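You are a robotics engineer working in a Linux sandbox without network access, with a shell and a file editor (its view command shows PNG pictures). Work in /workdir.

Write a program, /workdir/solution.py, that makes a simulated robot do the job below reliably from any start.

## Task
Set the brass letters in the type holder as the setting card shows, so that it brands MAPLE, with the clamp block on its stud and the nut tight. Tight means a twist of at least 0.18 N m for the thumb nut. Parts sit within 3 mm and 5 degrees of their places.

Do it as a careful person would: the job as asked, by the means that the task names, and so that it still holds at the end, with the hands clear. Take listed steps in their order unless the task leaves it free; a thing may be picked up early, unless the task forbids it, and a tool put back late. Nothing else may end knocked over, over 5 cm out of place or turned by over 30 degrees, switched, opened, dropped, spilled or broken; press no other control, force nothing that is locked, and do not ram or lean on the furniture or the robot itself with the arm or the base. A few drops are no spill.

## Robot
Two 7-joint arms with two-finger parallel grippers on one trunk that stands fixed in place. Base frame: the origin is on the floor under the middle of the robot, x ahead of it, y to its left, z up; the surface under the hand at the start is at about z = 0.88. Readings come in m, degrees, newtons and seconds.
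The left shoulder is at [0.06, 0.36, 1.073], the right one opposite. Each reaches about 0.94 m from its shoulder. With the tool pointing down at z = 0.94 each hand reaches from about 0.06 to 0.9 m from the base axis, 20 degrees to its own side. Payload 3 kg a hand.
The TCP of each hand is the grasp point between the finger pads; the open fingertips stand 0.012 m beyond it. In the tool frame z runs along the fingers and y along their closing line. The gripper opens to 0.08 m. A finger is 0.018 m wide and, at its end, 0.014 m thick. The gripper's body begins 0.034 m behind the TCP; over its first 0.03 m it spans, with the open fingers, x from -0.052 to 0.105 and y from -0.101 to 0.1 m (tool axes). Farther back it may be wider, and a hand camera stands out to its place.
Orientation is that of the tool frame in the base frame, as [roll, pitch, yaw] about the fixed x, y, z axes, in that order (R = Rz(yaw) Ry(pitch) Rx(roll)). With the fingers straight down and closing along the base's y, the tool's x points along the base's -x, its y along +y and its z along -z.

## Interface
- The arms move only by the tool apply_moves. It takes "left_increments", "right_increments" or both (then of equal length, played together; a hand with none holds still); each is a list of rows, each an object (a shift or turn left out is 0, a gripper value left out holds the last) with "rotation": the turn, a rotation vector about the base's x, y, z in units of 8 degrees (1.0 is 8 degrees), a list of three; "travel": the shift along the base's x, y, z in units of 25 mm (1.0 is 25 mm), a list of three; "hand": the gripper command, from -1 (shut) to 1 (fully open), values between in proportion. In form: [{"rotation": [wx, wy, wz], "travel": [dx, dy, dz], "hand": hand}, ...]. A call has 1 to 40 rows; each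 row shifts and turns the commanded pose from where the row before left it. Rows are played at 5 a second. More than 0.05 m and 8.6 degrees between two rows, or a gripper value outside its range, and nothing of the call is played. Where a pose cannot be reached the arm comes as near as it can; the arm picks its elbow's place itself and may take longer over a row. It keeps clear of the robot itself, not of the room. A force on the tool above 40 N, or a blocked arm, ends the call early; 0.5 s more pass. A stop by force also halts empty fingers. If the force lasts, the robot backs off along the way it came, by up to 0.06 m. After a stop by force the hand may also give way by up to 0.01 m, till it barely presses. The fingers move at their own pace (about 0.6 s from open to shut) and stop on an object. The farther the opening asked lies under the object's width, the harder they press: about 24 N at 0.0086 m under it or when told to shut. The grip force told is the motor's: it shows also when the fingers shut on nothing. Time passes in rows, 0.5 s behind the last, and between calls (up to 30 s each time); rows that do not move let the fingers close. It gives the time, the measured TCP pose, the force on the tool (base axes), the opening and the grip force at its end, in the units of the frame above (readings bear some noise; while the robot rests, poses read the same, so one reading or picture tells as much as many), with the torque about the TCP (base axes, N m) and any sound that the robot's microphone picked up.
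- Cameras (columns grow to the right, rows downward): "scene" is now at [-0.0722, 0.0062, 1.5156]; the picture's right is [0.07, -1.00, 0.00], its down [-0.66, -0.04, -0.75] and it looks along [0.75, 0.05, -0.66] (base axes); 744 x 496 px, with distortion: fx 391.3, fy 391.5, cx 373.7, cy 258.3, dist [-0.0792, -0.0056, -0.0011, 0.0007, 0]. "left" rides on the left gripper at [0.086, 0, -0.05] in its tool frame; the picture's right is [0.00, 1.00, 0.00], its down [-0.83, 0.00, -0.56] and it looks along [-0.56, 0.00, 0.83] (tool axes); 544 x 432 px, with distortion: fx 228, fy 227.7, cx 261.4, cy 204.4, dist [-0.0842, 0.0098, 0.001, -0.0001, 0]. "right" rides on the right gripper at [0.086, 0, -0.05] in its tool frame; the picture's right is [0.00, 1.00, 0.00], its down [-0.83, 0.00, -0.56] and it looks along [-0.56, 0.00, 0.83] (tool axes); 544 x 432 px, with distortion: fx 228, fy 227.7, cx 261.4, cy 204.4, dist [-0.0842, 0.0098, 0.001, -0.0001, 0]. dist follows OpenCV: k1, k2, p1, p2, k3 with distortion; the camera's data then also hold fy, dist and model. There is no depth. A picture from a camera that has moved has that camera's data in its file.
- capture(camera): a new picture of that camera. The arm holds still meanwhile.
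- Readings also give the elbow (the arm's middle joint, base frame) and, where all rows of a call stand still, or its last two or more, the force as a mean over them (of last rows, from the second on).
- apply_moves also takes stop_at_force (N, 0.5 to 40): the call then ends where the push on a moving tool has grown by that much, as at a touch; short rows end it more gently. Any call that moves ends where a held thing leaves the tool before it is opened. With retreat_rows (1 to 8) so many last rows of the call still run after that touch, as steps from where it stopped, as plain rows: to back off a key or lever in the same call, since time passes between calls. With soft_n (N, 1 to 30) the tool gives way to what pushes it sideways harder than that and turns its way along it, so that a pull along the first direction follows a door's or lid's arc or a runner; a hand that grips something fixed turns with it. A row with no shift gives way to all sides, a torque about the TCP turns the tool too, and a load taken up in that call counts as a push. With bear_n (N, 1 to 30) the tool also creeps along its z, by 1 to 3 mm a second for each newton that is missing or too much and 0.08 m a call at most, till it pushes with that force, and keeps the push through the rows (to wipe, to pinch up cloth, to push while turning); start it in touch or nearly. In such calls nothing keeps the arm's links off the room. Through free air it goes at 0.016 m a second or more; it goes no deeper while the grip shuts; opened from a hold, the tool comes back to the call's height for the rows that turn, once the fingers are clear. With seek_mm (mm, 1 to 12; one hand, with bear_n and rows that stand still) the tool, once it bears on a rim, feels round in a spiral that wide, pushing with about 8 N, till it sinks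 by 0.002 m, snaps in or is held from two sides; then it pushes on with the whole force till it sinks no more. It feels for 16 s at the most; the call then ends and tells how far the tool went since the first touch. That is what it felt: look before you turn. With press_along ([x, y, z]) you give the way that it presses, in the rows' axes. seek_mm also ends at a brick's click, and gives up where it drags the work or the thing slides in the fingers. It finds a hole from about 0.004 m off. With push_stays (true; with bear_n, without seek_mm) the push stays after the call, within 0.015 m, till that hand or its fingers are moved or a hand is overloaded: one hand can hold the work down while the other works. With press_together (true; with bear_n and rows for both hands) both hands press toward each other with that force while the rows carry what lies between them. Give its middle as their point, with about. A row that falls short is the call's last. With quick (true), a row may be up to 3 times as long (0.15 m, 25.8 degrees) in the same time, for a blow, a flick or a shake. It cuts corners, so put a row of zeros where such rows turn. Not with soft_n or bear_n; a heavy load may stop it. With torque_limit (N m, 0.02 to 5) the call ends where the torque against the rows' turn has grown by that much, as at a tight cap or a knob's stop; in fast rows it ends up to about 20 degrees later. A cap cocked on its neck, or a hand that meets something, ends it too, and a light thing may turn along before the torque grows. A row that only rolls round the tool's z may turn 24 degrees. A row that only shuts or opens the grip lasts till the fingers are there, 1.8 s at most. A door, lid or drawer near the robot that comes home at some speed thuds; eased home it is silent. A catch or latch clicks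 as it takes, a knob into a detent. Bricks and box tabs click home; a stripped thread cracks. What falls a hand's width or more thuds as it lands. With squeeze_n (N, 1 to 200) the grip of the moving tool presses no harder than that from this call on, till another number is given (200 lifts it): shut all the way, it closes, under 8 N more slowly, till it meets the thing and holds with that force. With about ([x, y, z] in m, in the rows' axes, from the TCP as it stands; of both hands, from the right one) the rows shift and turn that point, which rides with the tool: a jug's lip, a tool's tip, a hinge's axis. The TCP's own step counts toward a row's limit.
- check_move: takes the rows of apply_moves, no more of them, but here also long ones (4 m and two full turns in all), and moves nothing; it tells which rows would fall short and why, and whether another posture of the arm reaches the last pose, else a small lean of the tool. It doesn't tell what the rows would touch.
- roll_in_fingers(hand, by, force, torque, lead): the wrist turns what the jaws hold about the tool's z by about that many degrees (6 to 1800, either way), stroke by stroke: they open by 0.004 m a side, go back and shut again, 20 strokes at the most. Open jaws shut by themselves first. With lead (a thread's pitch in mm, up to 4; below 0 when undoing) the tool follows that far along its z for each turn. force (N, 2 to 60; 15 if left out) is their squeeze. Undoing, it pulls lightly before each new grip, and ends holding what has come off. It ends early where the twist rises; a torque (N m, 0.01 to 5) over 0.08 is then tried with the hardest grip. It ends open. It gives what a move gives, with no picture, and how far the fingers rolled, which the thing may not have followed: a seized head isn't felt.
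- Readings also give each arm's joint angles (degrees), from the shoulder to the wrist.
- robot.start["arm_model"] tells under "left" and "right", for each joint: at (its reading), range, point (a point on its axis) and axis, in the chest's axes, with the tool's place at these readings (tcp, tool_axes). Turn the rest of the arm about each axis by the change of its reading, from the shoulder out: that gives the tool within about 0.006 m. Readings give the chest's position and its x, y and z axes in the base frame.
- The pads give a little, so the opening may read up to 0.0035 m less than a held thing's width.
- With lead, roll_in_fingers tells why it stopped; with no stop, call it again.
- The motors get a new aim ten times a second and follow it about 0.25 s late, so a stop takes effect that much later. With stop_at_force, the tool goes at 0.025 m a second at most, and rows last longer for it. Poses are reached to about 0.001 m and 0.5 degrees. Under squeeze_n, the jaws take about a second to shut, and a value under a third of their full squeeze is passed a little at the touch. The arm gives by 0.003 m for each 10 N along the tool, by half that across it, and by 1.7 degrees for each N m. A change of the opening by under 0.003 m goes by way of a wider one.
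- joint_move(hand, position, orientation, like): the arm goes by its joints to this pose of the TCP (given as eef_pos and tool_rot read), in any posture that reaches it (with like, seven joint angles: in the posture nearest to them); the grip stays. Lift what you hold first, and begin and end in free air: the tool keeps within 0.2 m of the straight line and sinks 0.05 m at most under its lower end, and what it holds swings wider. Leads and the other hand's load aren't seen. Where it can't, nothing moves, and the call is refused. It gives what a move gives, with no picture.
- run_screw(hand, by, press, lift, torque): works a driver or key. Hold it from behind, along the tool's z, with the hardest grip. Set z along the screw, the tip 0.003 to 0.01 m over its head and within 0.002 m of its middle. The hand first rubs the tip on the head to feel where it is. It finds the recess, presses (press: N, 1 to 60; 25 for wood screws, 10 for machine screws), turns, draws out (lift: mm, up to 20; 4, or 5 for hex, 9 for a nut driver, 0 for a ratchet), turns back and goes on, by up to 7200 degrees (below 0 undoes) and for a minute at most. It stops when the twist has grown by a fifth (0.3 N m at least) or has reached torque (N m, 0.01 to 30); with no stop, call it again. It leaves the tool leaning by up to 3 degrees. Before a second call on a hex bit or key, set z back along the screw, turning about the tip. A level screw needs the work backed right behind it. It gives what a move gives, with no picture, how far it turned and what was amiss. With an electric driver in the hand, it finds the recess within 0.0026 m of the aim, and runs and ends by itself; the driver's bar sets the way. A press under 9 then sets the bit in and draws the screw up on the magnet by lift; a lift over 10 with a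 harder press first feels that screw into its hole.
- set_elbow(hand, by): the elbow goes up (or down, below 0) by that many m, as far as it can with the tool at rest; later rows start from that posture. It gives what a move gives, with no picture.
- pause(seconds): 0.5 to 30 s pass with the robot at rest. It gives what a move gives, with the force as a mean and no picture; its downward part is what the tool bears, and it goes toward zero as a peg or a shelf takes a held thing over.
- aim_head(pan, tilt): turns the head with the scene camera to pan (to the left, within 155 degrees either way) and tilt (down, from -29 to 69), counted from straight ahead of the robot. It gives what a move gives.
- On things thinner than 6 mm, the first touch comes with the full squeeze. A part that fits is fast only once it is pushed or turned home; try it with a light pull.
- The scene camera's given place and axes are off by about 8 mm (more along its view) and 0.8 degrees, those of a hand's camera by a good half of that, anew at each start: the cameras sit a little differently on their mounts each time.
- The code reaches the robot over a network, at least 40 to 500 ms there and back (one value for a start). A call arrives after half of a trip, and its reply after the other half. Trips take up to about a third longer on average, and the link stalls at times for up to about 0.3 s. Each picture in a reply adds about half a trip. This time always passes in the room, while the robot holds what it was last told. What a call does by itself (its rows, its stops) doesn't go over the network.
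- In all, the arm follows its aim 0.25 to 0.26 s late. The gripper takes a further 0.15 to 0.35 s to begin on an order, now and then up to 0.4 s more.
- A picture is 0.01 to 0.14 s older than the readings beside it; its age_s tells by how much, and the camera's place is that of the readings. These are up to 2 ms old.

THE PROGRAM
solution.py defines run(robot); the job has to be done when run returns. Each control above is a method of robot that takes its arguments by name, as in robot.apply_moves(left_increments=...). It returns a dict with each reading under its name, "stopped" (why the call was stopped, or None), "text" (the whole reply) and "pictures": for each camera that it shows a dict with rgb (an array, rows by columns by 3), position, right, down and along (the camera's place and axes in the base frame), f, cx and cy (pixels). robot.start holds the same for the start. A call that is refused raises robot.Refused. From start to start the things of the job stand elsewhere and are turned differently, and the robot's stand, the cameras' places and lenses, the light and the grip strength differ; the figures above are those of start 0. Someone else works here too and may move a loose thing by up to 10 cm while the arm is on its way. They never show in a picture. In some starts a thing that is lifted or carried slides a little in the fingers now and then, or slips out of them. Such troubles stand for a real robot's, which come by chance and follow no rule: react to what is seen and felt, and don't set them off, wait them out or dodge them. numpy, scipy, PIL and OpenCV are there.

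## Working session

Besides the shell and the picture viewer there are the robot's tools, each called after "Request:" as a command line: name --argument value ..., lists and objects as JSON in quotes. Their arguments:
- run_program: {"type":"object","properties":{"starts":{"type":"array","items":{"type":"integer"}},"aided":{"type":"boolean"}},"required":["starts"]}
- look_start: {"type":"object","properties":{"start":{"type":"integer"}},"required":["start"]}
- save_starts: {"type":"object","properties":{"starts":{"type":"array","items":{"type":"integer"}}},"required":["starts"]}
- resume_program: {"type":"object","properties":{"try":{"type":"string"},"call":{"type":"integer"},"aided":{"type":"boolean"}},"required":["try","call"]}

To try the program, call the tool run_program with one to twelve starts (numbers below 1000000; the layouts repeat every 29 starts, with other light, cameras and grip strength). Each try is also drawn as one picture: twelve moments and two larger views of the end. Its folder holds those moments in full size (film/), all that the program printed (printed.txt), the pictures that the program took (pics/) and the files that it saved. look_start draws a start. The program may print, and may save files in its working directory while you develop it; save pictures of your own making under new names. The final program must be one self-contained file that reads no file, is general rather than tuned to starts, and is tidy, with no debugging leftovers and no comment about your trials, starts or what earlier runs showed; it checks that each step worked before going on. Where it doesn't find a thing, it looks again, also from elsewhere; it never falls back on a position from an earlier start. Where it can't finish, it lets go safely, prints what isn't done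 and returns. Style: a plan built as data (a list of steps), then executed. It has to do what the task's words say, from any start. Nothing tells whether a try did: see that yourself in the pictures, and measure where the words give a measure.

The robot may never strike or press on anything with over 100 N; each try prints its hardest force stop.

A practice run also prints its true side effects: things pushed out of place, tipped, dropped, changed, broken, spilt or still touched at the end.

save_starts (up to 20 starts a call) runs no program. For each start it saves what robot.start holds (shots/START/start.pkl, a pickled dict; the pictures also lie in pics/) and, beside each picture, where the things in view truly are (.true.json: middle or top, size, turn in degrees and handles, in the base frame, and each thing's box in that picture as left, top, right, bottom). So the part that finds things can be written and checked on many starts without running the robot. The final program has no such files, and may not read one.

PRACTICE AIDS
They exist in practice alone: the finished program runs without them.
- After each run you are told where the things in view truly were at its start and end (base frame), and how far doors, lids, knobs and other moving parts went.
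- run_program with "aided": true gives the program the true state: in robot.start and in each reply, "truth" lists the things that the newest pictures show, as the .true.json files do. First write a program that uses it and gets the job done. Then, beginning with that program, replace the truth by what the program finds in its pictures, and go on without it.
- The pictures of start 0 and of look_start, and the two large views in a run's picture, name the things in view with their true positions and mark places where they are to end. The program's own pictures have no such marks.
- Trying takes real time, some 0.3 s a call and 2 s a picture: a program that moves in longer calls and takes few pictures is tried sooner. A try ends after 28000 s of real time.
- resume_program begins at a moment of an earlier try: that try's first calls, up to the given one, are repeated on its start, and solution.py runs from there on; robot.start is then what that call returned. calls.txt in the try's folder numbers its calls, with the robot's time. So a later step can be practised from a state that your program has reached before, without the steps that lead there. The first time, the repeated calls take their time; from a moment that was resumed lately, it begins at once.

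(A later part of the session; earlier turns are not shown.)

Request:
run_program --starts '[8,33,16,47,38]' --aided true

```text
start 8: the program ran to its end; ended at 1189 s after 551 calls; force stops 0; side effects: none; picture: runs/025_start8/film.png
truly, at the start (base frame, m): letter e type middle [0.765, 0.129, 0.901], turned -109.0 degrees; letter l type middle [0.814, -0.115, 0.893], turned -118.0 degrees; letter p type middle [0.725, 0.069, 0.893], turned -102.0 degrees; letter a type middle [0.787, -0.022, 0.901], turned -157.0 degrees; letter m type middle [0.719, -0.012, 0.893], turned -110.0 degrees; clamp block middle [0.705, -0.111, 0.886], turned -156.0 degrees; thumb nut middle [0.628, -0.129, 0.887], turned -6.0 degrees; vice jaw middle [0.59, -0.3, 0.95], slid to 0.0 (shut 0.0, open 0.08); vice screw bar middle [0.515, -0.3, 0.926], turned to 0.0 degrees (shut 0.0, open 200.0); setting card middle [0.663, 0.236, 0.922], turned -93.0 degrees; type holder middle [0.655, 0.02, 0.903], turned -90.0 degrees; letter s type middle [0.773, -0.072, 0.901], turned -89.0 degrees; pasteboard care card middle [0.855, -0.3, 0.88], turned -86.0 degrees; letter h type middle [0.776, 0.072, 0.901], turned -93.0 degrees; type board middle [0.774, -0.024, 0.884], turned -91.0 degrees; bench scale tare button middle [0.884, -0.155, 0.899], slid to -0.0 (shut 0.0, open 0.002)
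truly, at the end (base frame, m): letter e type middle [0.655, 0.085, 0.915], turned -91.0 degrees; letter l type middle [0.655, 0.069, 0.915], turned -91.0 degrees; letter p type middle [0.655, 0.053, 0.915], turned -91.0 degrees; letter a type middle [0.655, 0.035, 0.915], turned -91.0 degrees; letter m type middle [0.655, 0.013, 0.915], turned -91.0 degrees; clamp block middle [0.654, -0.024, 0.908], turned -91.0 degrees; thumb nut middle [0.654, -0.033, 0.921], turned -176.0 degrees; vice screw bar middle [0.515, -0.3, 0.926], turned to 0.0 degrees (shut 0.0, open 200.0)
truly, parts that move: vice jaw slides from 0 (shut) to 80 (open) mm: 0 at the start, 0 to 0 on the way, 0 at the end; vice screw bar turns from 0 (shut) to 200 (open) degrees: 0 at the start, 0 to 0 on the way, 0 at the end; bench scale tare button slides from 0 (shut) to 2 (open) mm: -0 at the start, -0 to -0 on the way, -0 at the end; wax drawer slides from 0 (shut) to 330 (open) mm: 0 at the start, 0 to 0 on the way, 0 at the end; abrasives drawer slides from 0 (shut) to 330 (open) mm: 0 at the start, 0 to 0 on the way, 0 at the end
Done.
nut yaw 27 3 !-69 !-71 !-79 !-85 !-86 !-86
last seen E[1,0,0] L[1,0,0] P[1,0,0] A[0,0,0] M[1,0,0] clamp[1,-1,0] nut[1,-1,0]
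calls 551 clock 1189 cpu 162

start 33: the program ran to its end; ended at 1239 s after 632 calls; force stops 0; side effects: none; picture: runs/025_start33/film.png
truly, at the start (base frame, m): letter e type middle [0.825, -0.031, 0.891], turned -93.0 degrees; letter l type middle [0.811, 0.209, 0.893], turned 95.0 degrees; letter p type middle [0.82, 0.13, 0.893], turned 62.0 degrees; letter a type middle [0.613, -0.108, 0.893], turned 129.0 degrees; letter m type middle [0.711, -0.044, 0.891], turned 178.0 degrees; clamp block middle [0.673, -0.164, 0.886], turned 178.0 degrees; thumb nut middle [0.717, 0.018, 0.887], turned 1.0 degrees; vice jaw middle [0.59, -0.3, 0.95], slid to 0.0 (shut 0.0, open 0.08); setting card middle [0.674, 0.245, 0.922], turned -88.0 degrees; vice screw bar middle [0.515, -0.3, 0.926], turned to 0.0 degrees (shut 0.0, open 200.0); letter h type middle [0.77, 0.081, 0.901], turned -92.0 degrees; type holder middle [0.655, 0.02, 0.903], turned -90.0 degrees; letter s type middle [0.77, -0.063, 0.901], turned -88.0 degrees; pasteboard care card middle [0.855, -0.3, 0.88], turned -86.0 degrees; type board middle [0.77, -0.015, 0.884], turned -90.0 degrees; bench scale tare button middle [0.884, -0.155, 0.899], slid to -0.0 (shut 0.0, open 0.002)
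truly, at the end (base frame, m): letter e type middle [0.656, 0.085, 0.915], turned -92.0 degrees; letter l type middle [0.655, 0.069, 0.915], turned -91.0 degrees; letter p type middle [0.655, 0.053, 0.915], turned -91.0 degrees; letter a type middle [0.655, 0.035, 0.915], turned -91.0 degrees; letter m type middle [0.654, 0.013, 0.915], turned -92.0 degrees; clamp block middle [0.653, -0.023, 0.908], turned -92.0 degrees; thumb nut middle [0.653, -0.033, 0.921], turned -70.0 degrees; vice screw bar middle [0.515, -0.3, 0.926], turned to 0.0 degrees (shut 0.0, open 200.0)
truly, parts that move: vice jaw slides from 0 (shut) to 80 (open) mm: 0 at the start, 0 to 0 on the way, 0 at the end; vice screw bar turns from 0 (shut) to 200 (open) degrees: 0 at the start, 0 to 0 on the way, 0 at the end; bench scale tare button slides from 0 (shut) to 2 (open) mm: -0 at the start, -0 to -0 on the way, -0 at the end; wax drawer slides from 0 (shut) to 330 (open) mm: 0 at the start, 0 to 0 on the way, 0 at the end; abrasives drawer slides from 0 (shut) to 330 (open) mm: 0 at the start, 0 to 0 on the way, 0 at the end
Hitch: the E is not where it was.
Done.
nut yaw 27 94 !27 !25 !19 !19 !24 !21
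last seen E[0,0,0] L[1,-1,0] P[1,-1,0] A[1,0,0] M[1,-1,0] clamp[0,-1,0] nut[1,-1,0]
calls 632 clock 1239 cpu 201

start 16: the program ran to its end; ended at 864 s after 424 calls; force stops 0; side effects: none; picture: runs/025_start16/film.png
truly, at the start (base frame, m): letter e type middle [0.62, 0.081, 0.893], turned -170.0 degrees; letter l type middle [0.695, 0.125, 0.901], turned 53.0 degrees; letter p type middle [0.568, -0.113, 0.893], turned 163.0 degrees; letter a type middle [0.624, -0.105, 0.893], turned 26.0 degrees; letter m type middle [0.544, 0.174, 0.893], turned 151.0 degrees; clamp block middle [0.494, -0.145, 0.886], turned 179.0 degrees; thumb nut middle [0.598, -0.172, 0.887], turned 95.0 degrees; setting card middle [0.653, 0.264, 0.922], turned -97.0 degrees; vice jaw middle [0.49, -0.3, 0.95], slid to 0.0 (shut 0.0, open 0.08); letter h type middle [0.682, 0.081, 0.901], turned -94.0 degrees; pasteboard care card middle [0.755, -0.3, 0.88], turned -86.0 degrees; vice screw bar middle [0.415, -0.3, 0.926], turned to 0.0 degrees (shut 0.0, open 200.0); bench scale tare button middle [0.784, -0.155, 0.899], slid to -0.0 (shut 0.0, open 0.002); bare ash butter board middle [0.815, 0.245, 0.886], turned 0.0 degrees; type holder middle [0.555, 0.02, 0.903], turned -90.0 degrees; letter s type middle [0.676, -0.063, 0.901], turned -90.0 degrees
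truly, at the end (base frame, m): letter e type middle [0.556, 0.086, 0.915], turned -90.0 degrees; letter l type middle [0.556, 0.07, 0.915], turned -90.0 degrees; letter p type middle [0.556, 0.054, 0.915], turned -90.0 degrees; letter a type middle [0.556, 0.036, 0.915], turned -90.0 degrees; letter m type middle [0.556, 0.014, 0.915], turned -90.0 degrees; clamp block middle [0.556, -0.022, 0.908], turned -90.0 degrees; thumb nut middle [0.557, -0.032, 0.921], turned 122.0 degrees; vice screw bar middle [0.415, -0.3, 0.926], turned to 0.0 degrees (shut 0.0, open 200.0); vice jaw middle [0.49, -0.3, 0.95], slid to 0.0 (shut 0.0, open 0.08)
truly, parts that move: vice jaw slides from 0 (shut) to 80 (open) mm: 0 at the start, 0 to 0 on the way, 0 at the end; vice screw bar turns from 0 (shut) to 200 (open) degrees: 0 at the start, 0 to 0 on the way, 0 at the end; bench scale tare button slides from 0 (shut) to 2 (open) mm: -0 at the start, -0 to -0 on the way, -0 at the end; wax drawer slides from 0 (shut) to 330 (open) mm: 0 at the start, 0 to 0 on the way, 0 at the end; abrasives drawer slides from 0 (shut) to 330 (open) mm: 0 at the start, 0 to 0 on the way, 0 at the end
Done.
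nut yaw 27 -64 !217 !214 214 213 213 212
last seen E[1,0,0] L[1,0,0] P[1,0,0] A[0,0,0] M[1,0,0] clamp[0,0,0] nut[1,1,0]
calls 424 clock 864 cpu 94

start 47: the program ran to its end; ended at 1231 s after 628 calls; force stops 0; side effects: none; picture: runs/025_start47/film.png
truly, at the start (base frame, m): letter e type middle [0.574, 0.259, 0.893], turned 109.0 degrees; letter l type middle [0.488, 0.457, 0.893], turned -39.0 degrees; letter p type middle [0.469, 0.619, 0.893], turned -115.0 degrees; letter a type middle [0.398, 0.531, 0.893], turned -134.0 degrees; letter m type middle [0.636, 0.313, 0.893], turned 146.0 degrees; clamp block middle [0.55, 0.311, 0.886], turned 157.0 degrees; thumb nut middle [0.577, 0.352, 0.887], turned 44.0 degrees; type holder middle [0.449, 0.407, 0.903], turned -45.0 degrees; letter h type middle [0.487, 0.531, 0.901], turned -47.0 degrees; vice screw bar middle [0.576, 0.081, 0.926], turned to 0.0 degrees (shut 0.0, open 200.0); setting card middle [0.314, 0.638, 0.922], turned -48.0 degrees; vice jaw middle [0.629, 0.134, 0.95], slid to 0.0 (shut 0.0, open 0.08); type board middle [0.555, 0.463, 0.884], turned -45.0 degrees; letter s type middle [0.589, 0.429, 0.901], turned -43.0 degrees; bare ash butter board middle [0.474, 0.75, 0.886], turned 45.0 degrees; finished stirring paddle middle [0.602, 0.714, 0.886], turned 45.0 degrees
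truly, at the end (base frame, m): letter e type middle [0.402, 0.455, 0.915], turned -45.0 degrees; letter l type middle [0.413, 0.444, 0.915], turned -45.0 degrees; letter p type middle [0.424, 0.433, 0.915], turned -45.0 degrees; letter a type middle [0.438, 0.42, 0.915], turned -45.0 degrees; letter m type middle [0.453, 0.405, 0.915], turned -45.0 degrees; clamp block middle [0.479, 0.38, 0.908], turned -45.0 degrees; thumb nut middle [0.486, 0.373, 0.921], turned 33.0 degrees; setting card middle [0.314, 0.638, 0.922], turned -48.0 degrees; letter h type middle [0.487, 0.531, 0.901], turned -47.0 degrees; type holder middle [0.447, 0.411, 0.903], turned -45.0 degrees; bare ash butter board middle [0.474, 0.75, 0.886], turned 45.0 degrees; type board middle [0.555, 0.463, 0.884], turned -45.0 degrees; letter s type middle [0.589, 0.429, 0.901], turned -43.0 degrees; finished stirring paddle middle [0.602, 0.714, 0.886], turned 45.0 degrees
truly, parts that move: vice screw bar turns from 0 (shut) to 200 (open) degrees: 0 at the start, 0 to 0 on the way, 0 at the end; vice jaw slides from 0 (shut) to 80 (open) mm: 0 at the start, 0 to 0 on the way, 0 at the end; bench scale tare button slides from 0 (shut) to 2 (open) mm: -0 at the start, -0 to -0 on the way, -0 at the end; abrasives drawer slides from 0 (shut) to 330 (open) mm: 0 at the start, 0 to 0 on the way, 0 at the end; wax drawer slides from 0 (shut) to 330 (open) mm: 0 at the start, 0 to 0 on the way, 0 at the end
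Hitch: the P has left the fingers.
Hitch: the fingers did not get hold of the stray.
Done.
nut yaw 27 153 !87 !84 !79 78 !78 !78
last seen E[2,-1,0] L[2,-1,0] P[1,-1,0] A[2,0,0] M[1,0,0] clamp[1,1,0] nut[1,1,0]
calls 628 clock 1231 cpu 230

start 38: the program ran to its end; ended at 807 s after 462 calls; force stops 0; side effects: none; picture: runs/025_start38/film.png
truly, at the start (base frame, m): letter e type middle [0.662, 0.214, 0.893], turned -146.0 degrees; letter l type middle [0.666, 0.051, 0.887], turned -168.0 degrees; letter p type middle [0.664, 0.14, 0.893], turned 32.0 degrees; letter a type middle [0.642, -0.017, 0.901], turned -96.0 degrees; letter m type middle [0.565, 0.141, 0.893], turned -155.0 degrees; clamp block middle [0.471, -0.175, 0.886], turned -108.0 degrees; thumb nut middle [0.544, -0.153, 0.887], turned 90.0 degrees; setting card middle [0.507, 0.261, 0.922], turned -107.0 degrees; letter s type middle [0.62, -0.063, 0.901], turned -88.0 degrees; vice jaw middle [0.44, -0.3, 0.95], slid to 0.0 (shut 0.0, open 0.08); bench scale tare button middle [0.734, -0.155, 0.899], slid to -0.0 (shut 0.0, open 0.002); letter h type middle [0.62, 0.081, 0.901], turned -92.0 degrees; type holder middle [0.505, 0.02, 0.903], turned -90.0 degrees; type board middle [0.62, -0.015, 0.884], turned -90.0 degrees; pasteboard care card middle [0.705, -0.3, 0.88], turned -86.0 degrees; rubber stamp middle [0.83, -0.25, 0.919], turned -90.0 degrees
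truly, at the end (base frame, m): letter e type middle [0.505, 0.085, 0.915], turned -90.0 degrees; letter l type middle [0.505, 0.07, 0.915], turned -90.0 degrees; letter p type middle [0.505, 0.054, 0.915], turned -90.0 degrees; letter a type middle [0.505, 0.036, 0.915], turned -90.0 degrees; letter m type middle [0.505, 0.014, 0.915], turned -90.0 degrees; clamp block middle [0.471, -0.175, 0.886], turned -108.0 degrees; thumb nut middle [0.544, -0.153, 0.887], turned 90.0 degrees; vice screw bar middle [0.365, -0.3, 0.926], turned to 0.0 degrees (shut 0.0, open 200.0); vice jaw middle [0.44, -0.3, 0.95], slid to 0.0 (shut 0.0, open 0.08)
truly, parts that move: vice jaw slides from 0 (shut) to 80 (open) mm: 0 at the start, 0 to 0 on the way, 0 at the end; bench scale tare button slides from 0 (shut) to 2 (open) mm: -0 at the start, -0 to -0 on the way, -0 at the end; vice screw bar turns from 0 (shut) to 200 (open) degrees: 0 at the start, 0 to 0 on the way, 0 at the end; wax drawer slides from 0 (shut) to 330 (open) mm: 0 at the start, 0 to 0 on the way, 0 at the end; abrasives drawer slides from 0 (shut) to 330 (open) mm: 0 at the start, 0 to 0 on the way, 0 at the end
Hitch: no hand can get at the clamp.
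Hitch: no hand can get at the clamp.
Hitch: no hand can get at the clamp.
Hitch: no hand can get at the clamp.
Hitch: no hand can get at the clamp.
Hitch: no hand can get at the clamp.
Hitch: no hand can get at the clamp.
Hitch: no hand can get at the clamp.
Not done: put the clamp block on its stud; check the clamp block; start the nut on the stud; tighten the nut; look the work over.
nut yaw 0
last seen E[1,0,0] L[0,0,0] P[0,0,0] A[-1,0,0] M[0,0,0] clamp[152,-34,-22] nut[120,39,-34]
calls 462 clock 807 cpu 299
```

```bash
cd /workdir; ls; wc -l src/*.py; cat mk.sh; cat dev/wrap.py; cat src/a_head.py
```

```text
crop.py
dev
mk.sh
mont.py
pics
runs
shots
solution.py
src
start0
summ.py
tile.py
tr.sh
v
  141 src/a_head.py
  122 src/b_view.py
  393 src/c_find.py
  198 src/d_bench.py
  318 src/e_hand.py
  228 src/f_grasp.py
  521 src/g_job.py
 1921 total
#!/bin/sh
cd /workdir; cat src/*.py > solution.py; [ "$1" = final ] || cat dev/wrap.py >> solution.py; python -c "import ast;ast.parse(open('solution.py').read())"; wc -l solution.py


# ================= practice wrapper (not part of the final program)
import pickle as _pk, time as _tm, traceback as _tb
_run = run
class _Rec:
    def __init__(s, r):
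        s.r = r; s.Refused = r.Refused; s.start = {k: v for k, v in r.start.items() if k != 'truth'}
        s.f = open('rec.pkl', 'wb'); _pk.dump(r.start, s.f); s.t = open('trace.txt', 'w'); s.clock = 0; s.n = 0; s.truth = {}; s.see(r.start)
        s.first = dict(s.truth)
    def see(s, reply):
        for t in reply.get('truth') or []: s.truth[t['name']] = t
    def log(s, *a): print(f'{s.n:3d} {s.clock:4.0f}', *a, file=s.t, flush=True)
    def __getattr__(s, name):
        def call(**kw):
            s.n += 1
            try: reply = getattr(s.r, name)(**kw)
            except s.Refused as e:
                _pk.dump((name, kw, str(e)), s.f); s.log(name, 'REFUSED', e); raise
            _pk.dump((name, kw, reply), s.f); s.f.flush(); s.clock = reply.get('clock', s.clock); s.see(reply)
            h = kw.get('hand') or kw.get('camera') or ('left' if 'left_increments' in kw else 'right')
            o = {k: v for k, v in kw.items() if 'increments' not in k and k not in ('hand', 'camera')}
            if name == 'check_move': s.log('   check', h, reply['text'][:150].replace('\n', ' '))
            elif name == 'capture': s.log('   capture', h)
            else:
                extra = [l for l in reply['text'].split('\n') if l.startswith(('fingers rolled', 'the ' + h, 'sound', 'heard'))]
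                s.log('   ', name[:5], h[0], len(kw.get(h + '_increments', [])), o or '', reply[h + '_eef_pos'], reply[h + '_tool_rot'], 'F', reply[h + '_contact_force'], 'M', reply[h + '_moment'][2],
                      'w', reply[h + '_gripper_width'], reply[h + '_grasp_force'], (reply['stopped'] or '')[:90], reply.get('sound') or '', *extra)
            return {k: v for k, v in reply.items() if k != 'truth'}
        return call
def _short(a):
    if isinstance(a, Thing): return f'{a.name}{np.round(a.foot, 4).tolist()} {a.yaw:.1f} s{a.score:.2f}/{a.sight:.2f}' + (f' {np.round(np.array(a.size)*1000,1)} face={a.face}' if a.name in ('block', 'stray') else '')
    if isinstance(a, Pose): return f'P{np.round(a.point, 4).tolist()} {a.yaw:.0f} {a.tilt:.0f}'
    if isinstance(a, Move): return f'<{a.arm.side} {_short(a.grasp.thing)} {_short(a.grasp.pose)} o{a.grasp.opening:.3f} -> {_short(a.place)} c{a.cost:.1f} {"shift" if a.result else "seat"}>'
    if isinstance(a, np.ndarray): return str(np.round(a, 4).tolist())
    if isinstance(a, (list, tuple)): return '[' + ', '.join(map(_short, a)) + ']'
    if isinstance(a, (Arm, View)): return getattr(a, 'side', 'view')
    if isinstance(a, float): return f'{a:.4f}'
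    return str(a)[:60]
def _trace(rec, cls, names):
    for name in names.split():
        if hasattr(cls, name):
            def f(self, *a, _g=getattr(cls, name), _n=name, **k):
                rec.log('>', _n, *map(_short, a)); rec.owner = self if cls is Job else getattr(rec, 'owner', None)
                try: r = _g(self, *a, **k)
                except Mishap as e: rec.log('!', _n, e); raise
                if _n == 'take_in': r2 = self.bench.loose
                elif _n == 'follow_holder': r2 = self.holder
                elif _n == 'check_row': r2 = self.bench.seated
                elif _n == 'map_fixtures': r2 = [self.holder] + self.fixtures
                elif _n == 'calibrate': r2 = a[0].camera_error
                else: r2 = r
                if r2 is not None: rec.log('<', _n, _short(r2))
                return r
            setattr(cls, name, f)
def run(robot):
    rec = _Rec(robot); t0 = _tm.process_time()
    _trace(rec, Job, 'calibrate take_in examine rummage locate choose confirm put_down bring_over in_hand check_row recover look_at_holder')
    _trace(rec, Bench, 'follow_holder map_fixtures')
    _snap = Arm.snap
    def snap(arm, *a, **k):
        v = _snap(arm, *a, **k)
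        if arm.load and rec.truth:
            pose, _ = arm.measured(); pose.yaw = arm.measured()[0].yaw; t = arm.load.thing
            exp = pose.to_base(arm.load.pose.to_own(t.to_base(up(t.size[2] / 2 + .001 * (t.name in WIDTH)))))
            tt = min(rec.truth.values(), key=lambda q: np.linalg.norm(np.array(q['centre']) - exp))
            d = pose.to_own(np.array(tt['centre'])) - pose.to_own(exp)
            rec.log('HELD', t.name, np.round(d * 1000, 1), 'tilt', tt.get('tilt'))
            if np.linalg.norm(d) > .002 or tt.get('tilt', 0) > 3: print('held', rec.n, t.name, np.round(d * 1000, 1), 'tilt', tt.get('tilt'))
        return v
    Arm.snap = snap
    _stroke = Job.stroke; rec.nuts = []; rec.strokes = 0
    def stroke(job, arm, torque):
        r = _stroke(job, arm, torque); rec.strokes += 1
        if rec.truth and (r or torque > PROOF or 20 < rec.strokes < 24): _snap(arm); rec.nuts.append(f"{'!' * r}{rec.truth['thumb nut']['yaw'] - rec.truth['type holder']['yaw']:.0f}")
        return r
    Job.stroke = stroke
    try: _run(rec)
    except Exception: print(_tb.format_exc()[-900:])
    if rec.truth:
        print('nut yaw', rec.strokes, *rec.nuts[-9:])
        h = rec.truth['type holder']; H = Thing('holder', np.array([*h['centre'][:2], TABLE]), h['yaw']); out = []
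        for n in HOME:
            t = rec.truth.get({'clamp': 'clamp block', 'nut': 'thumb nut'}.get(n, f'letter {n.lower()} type'))
            if t: out.append(f"{n}{np.round((H.to_own([*t['centre'][:2], t['foot_top_z'][0]]) - [HOME[n], 0, RAIL if n == 'nut' else FLOOR]) * 1000).astype(int).tolist()}".replace(' ', ''))
        print('last seen', *out)
    print(f'calls {rec.n} clock {rec.clock:.0f} cpu {_tm.process_time()-t0:.0f}')

# ---- drop injection
import os as _os
_DROPS, _SEED = 0, 2
_run2 = run
def run(robot):
    seed = int(abs(robot.start['left_eef_pos'][0] * 1e4 + robot.start['right_eef_pos'][1] * 1e5)) + _SEED
    rng = np.random.default_rng(seed)
    todo = set(rng.choice(list(HOME), _DROPS, replace=False)) if isinstance(_DROPS, int) else set(_DROPS); state = dict(on=False)
    _go, _bring = Arm.go, Job.bring_over
    def bring(job, *a):
        state['on'] = True
        try: return _bring(job, *a)
        finally: state['on'] = False
    def go(arm, *poses, **k):
        if state['on'] and arm.load and len(poses) > 1 and arm.load.thing.name in todo:
            todo.discard(arm.load.thing.name)
            keep = [p for p in poses if span(p.point, poses[-1].point) > rng.uniform(0, .06)] or poses[:1]
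            _go(arm, *keep, **k); print('DROP', arm.load.thing.name, arm.robot.n, round(span(keep[-1].point, poses[-1].point), 3))
            arm.play([dict(hand=(arm.width + .006) / WIDE * 2 - 1), {}, {}]); arm.play([dict(hand=-1), {}, {}])
            arm.origin = arm.pose.point
            raise Mishap('dropped')
        return _go(arm, *poses, **k)
    Arm.go, Job.bring_over = go, bring
    _run2(robot)
"""Set the brass letters in the type holder to brand MAPLE, clamp them and tighten the thumb nut.

Lengths are in metres and angles in degrees.  Every thing has its own frame, with the origin in
the middle of its foot.  The holder's x runs from the closed end of its channel to the stud.
"""
from collections import Counter
from dataclasses import dataclass, replace
from functools import cached_property, lru_cache, partial
from itertools import accumulate, chain, combinations, dropwhile, islice, product

import cv2
import numpy as np
from scipy.optimize import least_squares, minimize
from scipy.spatial.transform import Rotation

# ---------------------------------------------------------------- the things

WORD = "MAPLE"
ROW = WORD[::-1]                    # a brand prints mirrored: the last letter goes in first
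TABLE = 0.88

WIDTH = dict(A=.020, E=.016, H=.019, L=.015, M=.023, P=.017, S=.018)
DEPTH, BODY, RELIEF = .022, .025, .002
STROKES = dict(                     # the mirrored faces, as polylines in a box from -1 to 1
    A=[[(-1, -1), (0, 1), (1, -1)], [(-.65, -.3), (.65, -.3)]],
    E=[[(-1, 1), (1, 1), (1, -1), (-1, -1)], [(1, 0), (-.65, 0)]],
    H=[[(-1, 1), (-1, -1)], [(1, 1), (1, -1)], [(-1, 0), (1, 0)]],
    L=[[(1, 1), (1, -1), (-1, -1)]],
    M=[[(-1, -1), (-1, 1), (0, -.3), (1, 1), (1, -1)]],
    P=[[(1, -1), (1, 1), (-.4, 1), (-1, .65), (-1, .2), (-.4, -.1), (1, -.1)]],
    S=[[(-1, .7), (-.5, 1), (.5, 1), (1, .7), (1, .3), (-1, -.3), (-1, -.7), (-.5, -1), (.5, -1),
        (1, -.7)]])

BASE, FLOOR, RAIL = .012, .022, .034            # heights of the holder's parts
WALL, STUD, STUD_TOP = -.0725, .0535, .046      # the channel's closed end and the stud
CLAMP_HOLE = .0095                              # along the clamp block's x
COLLAR = (.009, .004)                           # the radius and the height of the collar under the nut
SIZE = dict(holder=(.170, .072, BASE), board=(.330, .050, .008), card=(.150, .087, .002),
            vice=(.170, .130, .022), scale=(.170, .220, .020),
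            clamp=(.047, .022, .012), nut=(.026, .026, .014),
            **{letter: (width, DEPTH, BODY) for letter, width in WIDTH.items()})
HOME = dict({letter: WALL + sum(map(WIDTH.get, ROW[:index])) + WIDTH[letter] / 2
             for index, letter in enumerate(ROW)}, clamp=STUD - CLAMP_HOLE, nut=STUD)      # along the holder's x
CHANNEL = (-.080, .080, -.019, .019, BASE, RAIL)
SOLIDS = dict(                                  # boxes (x0, x1, y0, y1, z0, z1) beside the main one
    holder=[(-.080, .080, -.019, -.0115, BASE, RAIL), (-.080, .080, .0115, .019, BASE, RAIL),
            (-.080, WALL, -.019, .019, BASE, RAIL), (-.080, .080, -.019, .019, BASE, FLOOR),
            (STUD - .0025, STUD + .0025, -.0025, .0025, FLOOR, STUD_TOP)],
    card=[(-.076, .076, y, .040, 0, y + .062) for y in (-.046, -.032, -.018, -.004, .010, .024)],
    vice=[(-.042, .040, -.125, .068, 0, .080), (-.079, .076, -.105, -.022, .05, .127),
          (-.100, .100, -.145, -.120, .03, .060)])


class Mishap(Exception):
    """Something went otherwise than meant; the step is tried again from a new look."""


def heading(angle):
    return np.array([np.cos(np.radians(angle)), np.sin(np.radians(angle)), 0.])


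def bearing(vector):
    return np.degrees(np.arctan2(vector[1], vector[0]))


def wrap(angle, period=360):
    return (angle + period / 2) % period - period / 2


def span(a, b):
    """The distance between two points, seen from above."""
    return float(np.hypot(a[0] - b[0], a[1] - b[1]))


def unit(vectors):
    return vectors / np.linalg.norm(vectors, axis=-1, keepdims=True)


def up(height):
    return np.array([0., 0., height])


def corners(box):
    return np.array(list(product(box[0:2], box[2:4], box[4:6])), float)


@dataclass(eq=False)
class Thing:
    """A thing on the bench.  A letter whose face is not turned up is named "block"; the box round
    a part that has fallen awry is named "stray"."""
    name: str
    foot: np.ndarray
    yaw: float
    size: tuple = None
    pitch: float = 0.               # about its own y, as it may hang in the fingers
    score: float = 0.
    sight: float = 1.               # how far and how much aslant it was seen: small is good
    face: bool = False              # a block's side at its x is the one to be turned up

    def __post_init__(self):
        self.size = SIZE[self.name] if self.size is None else self.size

    @property
    def axes(self):
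        c, s, _ = heading(self.yaw)
        cp, sp, _ = heading(self.pitch)
        return np.array([[c * cp, -s, c * sp], [s * cp, c, s * sp], [-sp, 0, cp]])

    @property
    def middle(self):
        return self.to_base(up(self.size[2] / 2))

    def to_base(self, points):
        return np.asarray(points, float) @ self.axes.T + self.foot

    def to_own(self, points):
        return (np.asarray(points, float) - self.foot) @ self.axes

    def shifted(self, dx, dy, dyaw=0.):
        return replace(self, foot=self.to_base([dx, dy, 0]), yaw=self.yaw + dyaw)

    def body(self):
        """The corners of the main body, in its own frame."""
        x, y, z = self.size
        if self.name == "nut":
            return np.array([heading(a) * x / 2 + up(h) for a in range(0, 360, 20) for h in (0, z)])
        return corners((-x / 2, x / 2, -y / 2, y / 2, 0, z))

    def solids(self):
        """Convex parts, as corners in the base frame, that together hold the whole thing."""
        parts = [self.body()] + [corners(box) for box in SOLIDS.get(self.name, [])]
        if self.name in WIDTH:
            parts[0] = parts[0] * [1, 1, 1 + RELIEF / BODY]
        if self.face:
            parts[0][parts[0][:, 0] > 0, 0] += RELIEF
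        return [self.to_base(part) for part in parts]


def solids_of(things):
    return [solid for thing in things for solid in thing.solids()]
```

```bash
cd /workdir; cat src/e_hand.py
```

```text
# ---------------------------------------------------------------- the hand and the arm

HAND = [(-.023, .023, -.103, .103, -.064, -.032), (-.033, .033, -.103, .103, -.100, -.060),
        (-.055, -.020, -.023, .023, -.100, -.046), (.067, .108, -.024, .024, -.090, -.039),
        (.020, .080, -.020, .020, -.110, -.070), (-.052, .052, -.052, .052, -.200, -.100)]
LENS = np.array([.086, 0, -.05])    # the hand's camera in the tool's frame
PAD, TIP = .0035, .012              # the middle of the pads and the fingertips, along the tool's z
WIDE, SQUEEZE = .08, 40
GIVE = .00015                       # of the arm, for each newton
UPPER_ARM, FOREARM = .327, .393
SWINGS = np.radians([-30, -10, 10, 30, 50])[:, None]        # of the elbow, outward from straight up
HIGH = .2                           # over everything that stands at the front of the bench


def finger_boxes(opening):
    return [(-half, half, *sorted((side * opening / 2, side * (opening / 2 + thick))), z0, z1)
            for side in (-1, 1) for half, thick, z0, z1 in
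            ((.009, .0145, -.005, .012), (.010, .020, -.015, -.005), (.011, .027, -.034, -.015))]


def finger_solids(opening):
    """What of the hand shows in its own camera, in the tool's frame."""
    palm = (-.020, .021, -.100, .100, -.050, -.034)
    return [corners(box) for box in finger_boxes(opening) + [palm]]


def skin(box, step):
    """Points all over the faces of a box."""
    low, high = np.array(box[0::2]), np.array(box[1::2])
    grid = np.array(list(product(*(np.linspace(a, b, 2 + int((b - a) / step)) for a, b in zip(low, high)))))
    return grid[(np.isclose(grid, low) | np.isclose(grid, high)).any(1)]


@lru_cache(None)
def hand_skin(opening, fingers=True):
    return np.vstack([skin(box, .012) for box in HAND] + [skin(box, .005) for box in finger_boxes(opening) * fingers])


@lru_cache(None)
def underside(radius):
    """Points on the lower half of a ball."""
    return radius * np.array([heading(angle) * heading(dip)[0] - up(heading(dip)[1])
                              for angle in range(0, 360, 30) for dip in (15, 45, 75)])


@dataclass
class Pose:
    """A pose of the tool with a level closing line.  At yaw 0 the fingers close along the base's y
    and the camera is on the robot's side; a tilt about the closing line lifts the camera."""
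    point: np.ndarray
    yaw: float
    tilt: float = 0.

    @property
    def axes(self):
        (c, s, _), (ct, st, _) = heading(self.yaw), heading(self.tilt)
        return np.array([[-c * ct, -s, -c * st], [-s * ct, c, -s * st], [st, 0, -ct]])

    def to_base(self, points):
        return points @ self.axes.T + self.point

    def to_own(self, points):
        return (points - self.point) @ self.axes

    def moved(self, shift):
        return replace(self, point=self.point + shift)

    def at_least(self, z):
        return self.moved(up(max(0., z - self.point[2])))

    def toward(self, other, share):
        return Pose(*(a + (b - a) * share for a, b in
                      ((self.point, other.point), (self.yaw, other.yaw), (self.tilt, other.tilt))))

    def carried(self, start, end):
        """This pose as it goes along with a thing that moves from one place to another."""
        return Pose(end.to_base(start.to_own(self.point)), self.yaw + wrap(end.yaw - start.yaw), self.tilt)


def viewpoint(point, yaw, ahead, height, tilt):
    """The pose that puts the hand's camera so high over the bench and that far short of a point,
    or farther where the tilt makes it look ahead."""
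    ahead -= height * np.tan(np.radians(tilt))
    pose = Pose(np.r_[point[:2], TABLE + height] - ahead * heading(yaw), yaw, tilt)
    return pose.moved(-pose.axes @ LENS)


def between(start, end, step, angle):
    """Even steps from one pose to another, the last pose included."""
    count = max(1, np.linalg.norm(end.point - start.point) / step,
                np.hypot(end.yaw - start.yaw, end.tilt - start.tilt) / angle)
    return [start.toward(end, share) for share in np.linspace(0, 1, int(np.ceil(count)) + 1)[1:]]


class Arm:
    """One arm.  `pose` is where its next move counts from, `origin` where its last one began, and `load`
    the grasp of what it holds."""

    def __init__(self, robot, side):
        self.robot, self.side, self.sign = robot, side, 1 if side == "left" else -1
        self.reply = robot.start
        self.shoulder = np.add(robot.start["chest position"], robot.start["arm_model"][side]["point"][1])
        view = View(robot.start["pictures"][side])
        self.lever = (view.origin - self.reading("eef_pos")) @ view.axes
        self.camera_error, self.other = np.zeros(6), None
        self.opening, self.load, self.parked, self.knocks = WIDE, None, False, 0
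        self.take_measured()
        self.origin = self.pose.point

    def reading(self, name):
        return np.array(self.reply[f"{self.side}_{name}"], float)

    @property
    def width(self):
        return float(self.reading("gripper_width"))

    def measured(self):
        point = self.reading("eef_pos")
        axes = Rotation.from_euler("xyz", self.reading("tool_rot"), degrees=True).as_matrix()
        wound = bearing(point - self.shoulder) + self.sign * self.reading("joint angles")[6]
        yaw = wound + wrap(bearing(axes[:, 1]) - 90 - wound)
        return Pose(point, yaw, np.degrees(np.arctan2(axes[2, 0], -axes[2, 2]))), axes

    def take_measured(self):
        """After a stop the robot counts on from where it is."""
        self.pose, self.axes = self.measured()

    # What the arm can reach.

    def wound(self, pose, period=360):
        """The same pose, with its yaw counted as near to the middle of the wrist's turn as the period allows."""
        middle = bearing(pose.point - self.shoulder) - self.sign * 45
        return replace(pose, yaw=middle + wrap(pose.yaw - middle, period))

    def strain(self, pose):
        """0 for an easy pose, 1 at the edge of the arm's reach or of the shoulder's or the wrist's turn."""
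        along, outward = pose.axes[:, 2], bearing(pose.point - self.shoulder)
        wrist = pose.point - .207 * along + .088 * unit(np.cross(heading(outward + 90), along)) - self.shoulder
        distance, across = np.linalg.norm(wrist), -self.sign * bearing(wrist)
        winding = abs(wrap(pose.yaw - outward + self.sign * 45))
        return max(0., (distance - .63) / .08, (.34 - distance) / .1, (across - 40) / 22, (winding - 125) / 32)

    def wrist_rise(self, pose, relief):
        """How far the wrist, its housing and the forearm have to rise to be clear, however the elbow is held."""
        along = pose.axes[:, 2]
        wrists = flanges = np.tile(pose.point - .207 * along, SWINGS.shape)
        for _ in range(3):
            reach = np.linalg.norm(wrists - self.shoulder, axis=1, keepdims=True)
            ahead = (wrists - self.shoulder) / reach
            left = unit(np.cross(up(1), ahead))
            elbows = np.cos(SWINGS) * np.cross(ahead, left) + self.sign * np.sin(SWINGS) * left
            slopes = .21 + np.arccos(np.minimum(1, (reach ** 2 + FOREARM ** 2 - UPPER_ARM ** 2) / (2 * FOREARM * reach)))
            forearms = np.cos(slopes) * ahead - np.sin(slopes) * elbows
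            hinges = unit(np.cross(forearms, along))
            wrists = flanges + .088 * np.cross(hinges, along)
        centres = np.vstack([flanges, wrists, wrists + .09 * hinges, wrists + .06 * hinges - .12 * forearms])
        return relief.rise((centres[:, None] + underside(.06)).reshape(-1, 3), .008)

    def rise(self, pose, relief, shape):
        """How far a pose has to rise for the hand, with that shape, and the arm to pass."""
        return max(relief.rise(pose.to_base(shape), .008) + .01, self.wrist_rise(pose, relief))

    def rows(self, poses, step, angle):
        rows, last, axes = [], self.pose, self.axes
        for goal in poses:
            for pose in between(last, goal, step, angle):
                turn = Rotation.from_matrix(pose.axes @ axes.T).as_rotvec(degrees=True)
                rows.append(dict(travel=((pose.point - last.point) / .025).tolist(), rotation=(turn / 8).tolist()))
                last, axes = pose, pose.axes
        return rows

    def reaches(self, poses):
        self.other.park()
        try:
            reply = self.robot.check_move(**{self.side + "_increments": self.rows(poses, .2, 45)})
        except self.robot.Refused:
            return False
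        return "fall short" not in reply["text"]

    # Moves.

    def play(self, rows, **options):
        """Play rows; tells why the robot stopped, if it did."""
        for first in range(0, len(rows), 40):
            self.reply = self.robot.apply_moves(**{self.side + "_increments": rows[first:first + 40]}, **options)
            troubles = [line for line in self.reply["text"].splitlines() if "out of reach" in line or "leant on" in line]
            if self.reply["stopped"] or troubles:
                self.take_measured()
                self.knocks += any(sign in self.reply["text"] for sign in ("passed its limit", "was blocked"))
                return self.reply["stopped"] or troubles[0]
        return None

    def attempt(self, poses, step, opening=None, **options):
        rows = self.rows(poses, step, 7.5) + [{}, {}]
        if opening is not None:
            self.opening, rows[0]["hand"] = opening, opening / WIDE * 2 - 1
        self.parked, self.origin = False, self.pose.point
        stopped = self.play(rows, **options)
        if not stopped:
            error = self.reading("eef_pos") - poses[-1].point
            self.pose = poses[-1].moved(error / 2)          # about half of such an error stays from move to move
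            self.axes = self.pose.axes
            if np.linalg.norm(error) > .012:
                self.take_measured()
                stopped = "it did not get where it was sent"
        if self.load and not self.load.fits(self.width):
            raise Mishap(f"the {self.load.thing.name} has left the fingers")
        return stopped

    def go(self, *poses, step=.03, opening=None):
        stopped = self.attempt(poses, step, opening)
        if stopped:
            raise Mishap(f"the {self.side} arm stopped: {stopped}")

    def feel(self, pose, force, step=.002):
        """Move slowly to a pose or to the first touch; tells how far from the pose that came."""
        touched = self.attempt([pose], step, stop_at_force=force)
        return float(np.linalg.norm(self.reading("eef_pos") - pose.point)) if touched else 0.

    def press(self, force, radius):
        """Press down; with a radius, feel round that far for the opening that the held part belongs in."""
        self.play([{}] * 8, bear_n=force, **dict(seek_mm=radius) if radius else {})
        self.take_measured()

    def ease(self):
        """Give way to what presses on the tool."""
        for _ in range(4):
            force = self.reading("contact_force")
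            if np.linalg.norm(force) < 2.5:
                break
            self.go(self.pose.moved(force * GIVE))

    def twist(self, angle, torque):
        """Turn the hand clockwise about the upright, or till it meets that torque; tells whether it did."""
        stopped = self.attempt([replace(self.pose, yaw=self.pose.yaw - angle)], .01, torque_limit=torque)
        if stopped and "torque" not in stopped:
            raise Mishap(f"the turning stopped: {stopped}")
        return bool(stopped)

    def centre(self, point):
        """Take out what the joints' friction leaves of a sideways error."""
        for _ in range(3):
            error = (point - self.reading("eef_pos")) * [1, 1, 0]
            if np.linalg.norm(error) < .0004:
                break
            self.go(self.pose.moved(.8 * error))

    def lift(self, height, step=.01):
        self.go(self.pose.moved(up(height)), step=step)

    def set_fingers(self, opening):
        self.opening = opening
        self.play([dict(hand=opening / WIDE * 2 - 1), {}, {}], squeeze_n=SQUEEZE)

    def shape(self, load=None, opening=None):
        """Points all over the hand and what it holds, in the tool's frame."""
        load = load or self.load
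        if load:
            return np.vstack([hand_skin(round(load.width, 3)), load.skin()])
        return hand_skin(round(max(self.opening, opening or 0), 3))

    def route(self, goal, aside, relief, shape, step):
        """The way to a pose that swings so far aside and goes no higher than the things on it call for."""
        line = goal.point - self.pose.point
        bends = [self.pose.moved(.15 * line + aside), goal.moved(aside - .15 * line)] * bool(aside.any())
        keys = [self.pose, *bends, goal]
        poses = [self.pose] + [pose for a, b in zip(keys, keys[1:]) for pose in between(a, b, .45 * step, 3.6)]
        needed = np.array([pose.point[2] + max(0., self.rise(pose, relief, shape)) for pose in poses])
        if self.parked:
            needed = np.maximum(needed, [TABLE + min(HIGH, span(pose.point, goal.point)) for pose in poses])
        apart = abs(np.arange(len(poses)) - np.arange(len(poses))[:, None])
        heights = (needed - .45 * step * np.maximum(apart - 2, 0)).max(1)
        poses = [pose.at_least(z) for pose, z in zip(poses, heights)]
        return poses[:-1:2] + [poses[-1], goal]

    def travel(self, goal, bench, opening=None, insist=True):
        """Go to a pose by an easy way; a part is carried over the clear bench top rather than over things.
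        Tells whether it went, which it does only if it insists where no way is found to be within reach."""
        self.other.park()
        relief, shape, step = bench.relief(), self.shape(opening=opening), .02 if self.load else .03

        def cost(poses):
            points = np.array([pose.point for pose in [self.pose] + poses])
            weights = 1 + 3 * bench.hazard(points[1:], relief) * bool(self.load)
            strain = max(map(self.strain, poses))
            return np.linalg.norm(np.diff(points, axis=0), axis=1) @ weights + max(0., strain - .8)

        asides = [np.zeros(3)] + [size * heading(angle) for size in (.06, .13) for angle in range(0, 360, 45)]
        routes = [self.route(goal, asides[0], relief, shape, step)]
        if self.load or max(map(self.strain, routes[0])) > .8:
            routes += [self.route(goal, aside, relief, shape, step) for aside in asides[1:]]
        routes.sort(key=cost)
        way = next((poses for poses in routes[:5] if self.reaches(poses[:-2:len(poses) // 12 + 1] + poses[-2:])), None)
        if not way and not insist:
            return False
        first, *rest = way or routes[0]
        if first.point[2] > self.pose.point[2] + .001:
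            self.go(first, step=.015)
        self.go(*rest, step=step * 1.3, opening=opening)
        return True

    def park(self):
        if not self.parked:
            rest = Pose(np.array([.30, self.sign * .58, TABLE + .29]), 0.)
            self.go(self.pose.at_least(TABLE + HIGH), rest)
            self.parked = True

    def snap(self, show_load=False):
        """A picture from the hand, with the camera's place put right."""
        picture = self.robot.capture(camera=self.side)["pictures"][self.side]
        pose, _ = self.measured()
        hidden = finger_solids(self.width) + ([self.load.skin()] if self.load and not show_load else [])
        view = View(picture, [pose.to_base(solid) for solid in hidden])
        view.origin = pose.point + view.axes @ self.lever
        view.correct(self.camera_error)
        return view
```

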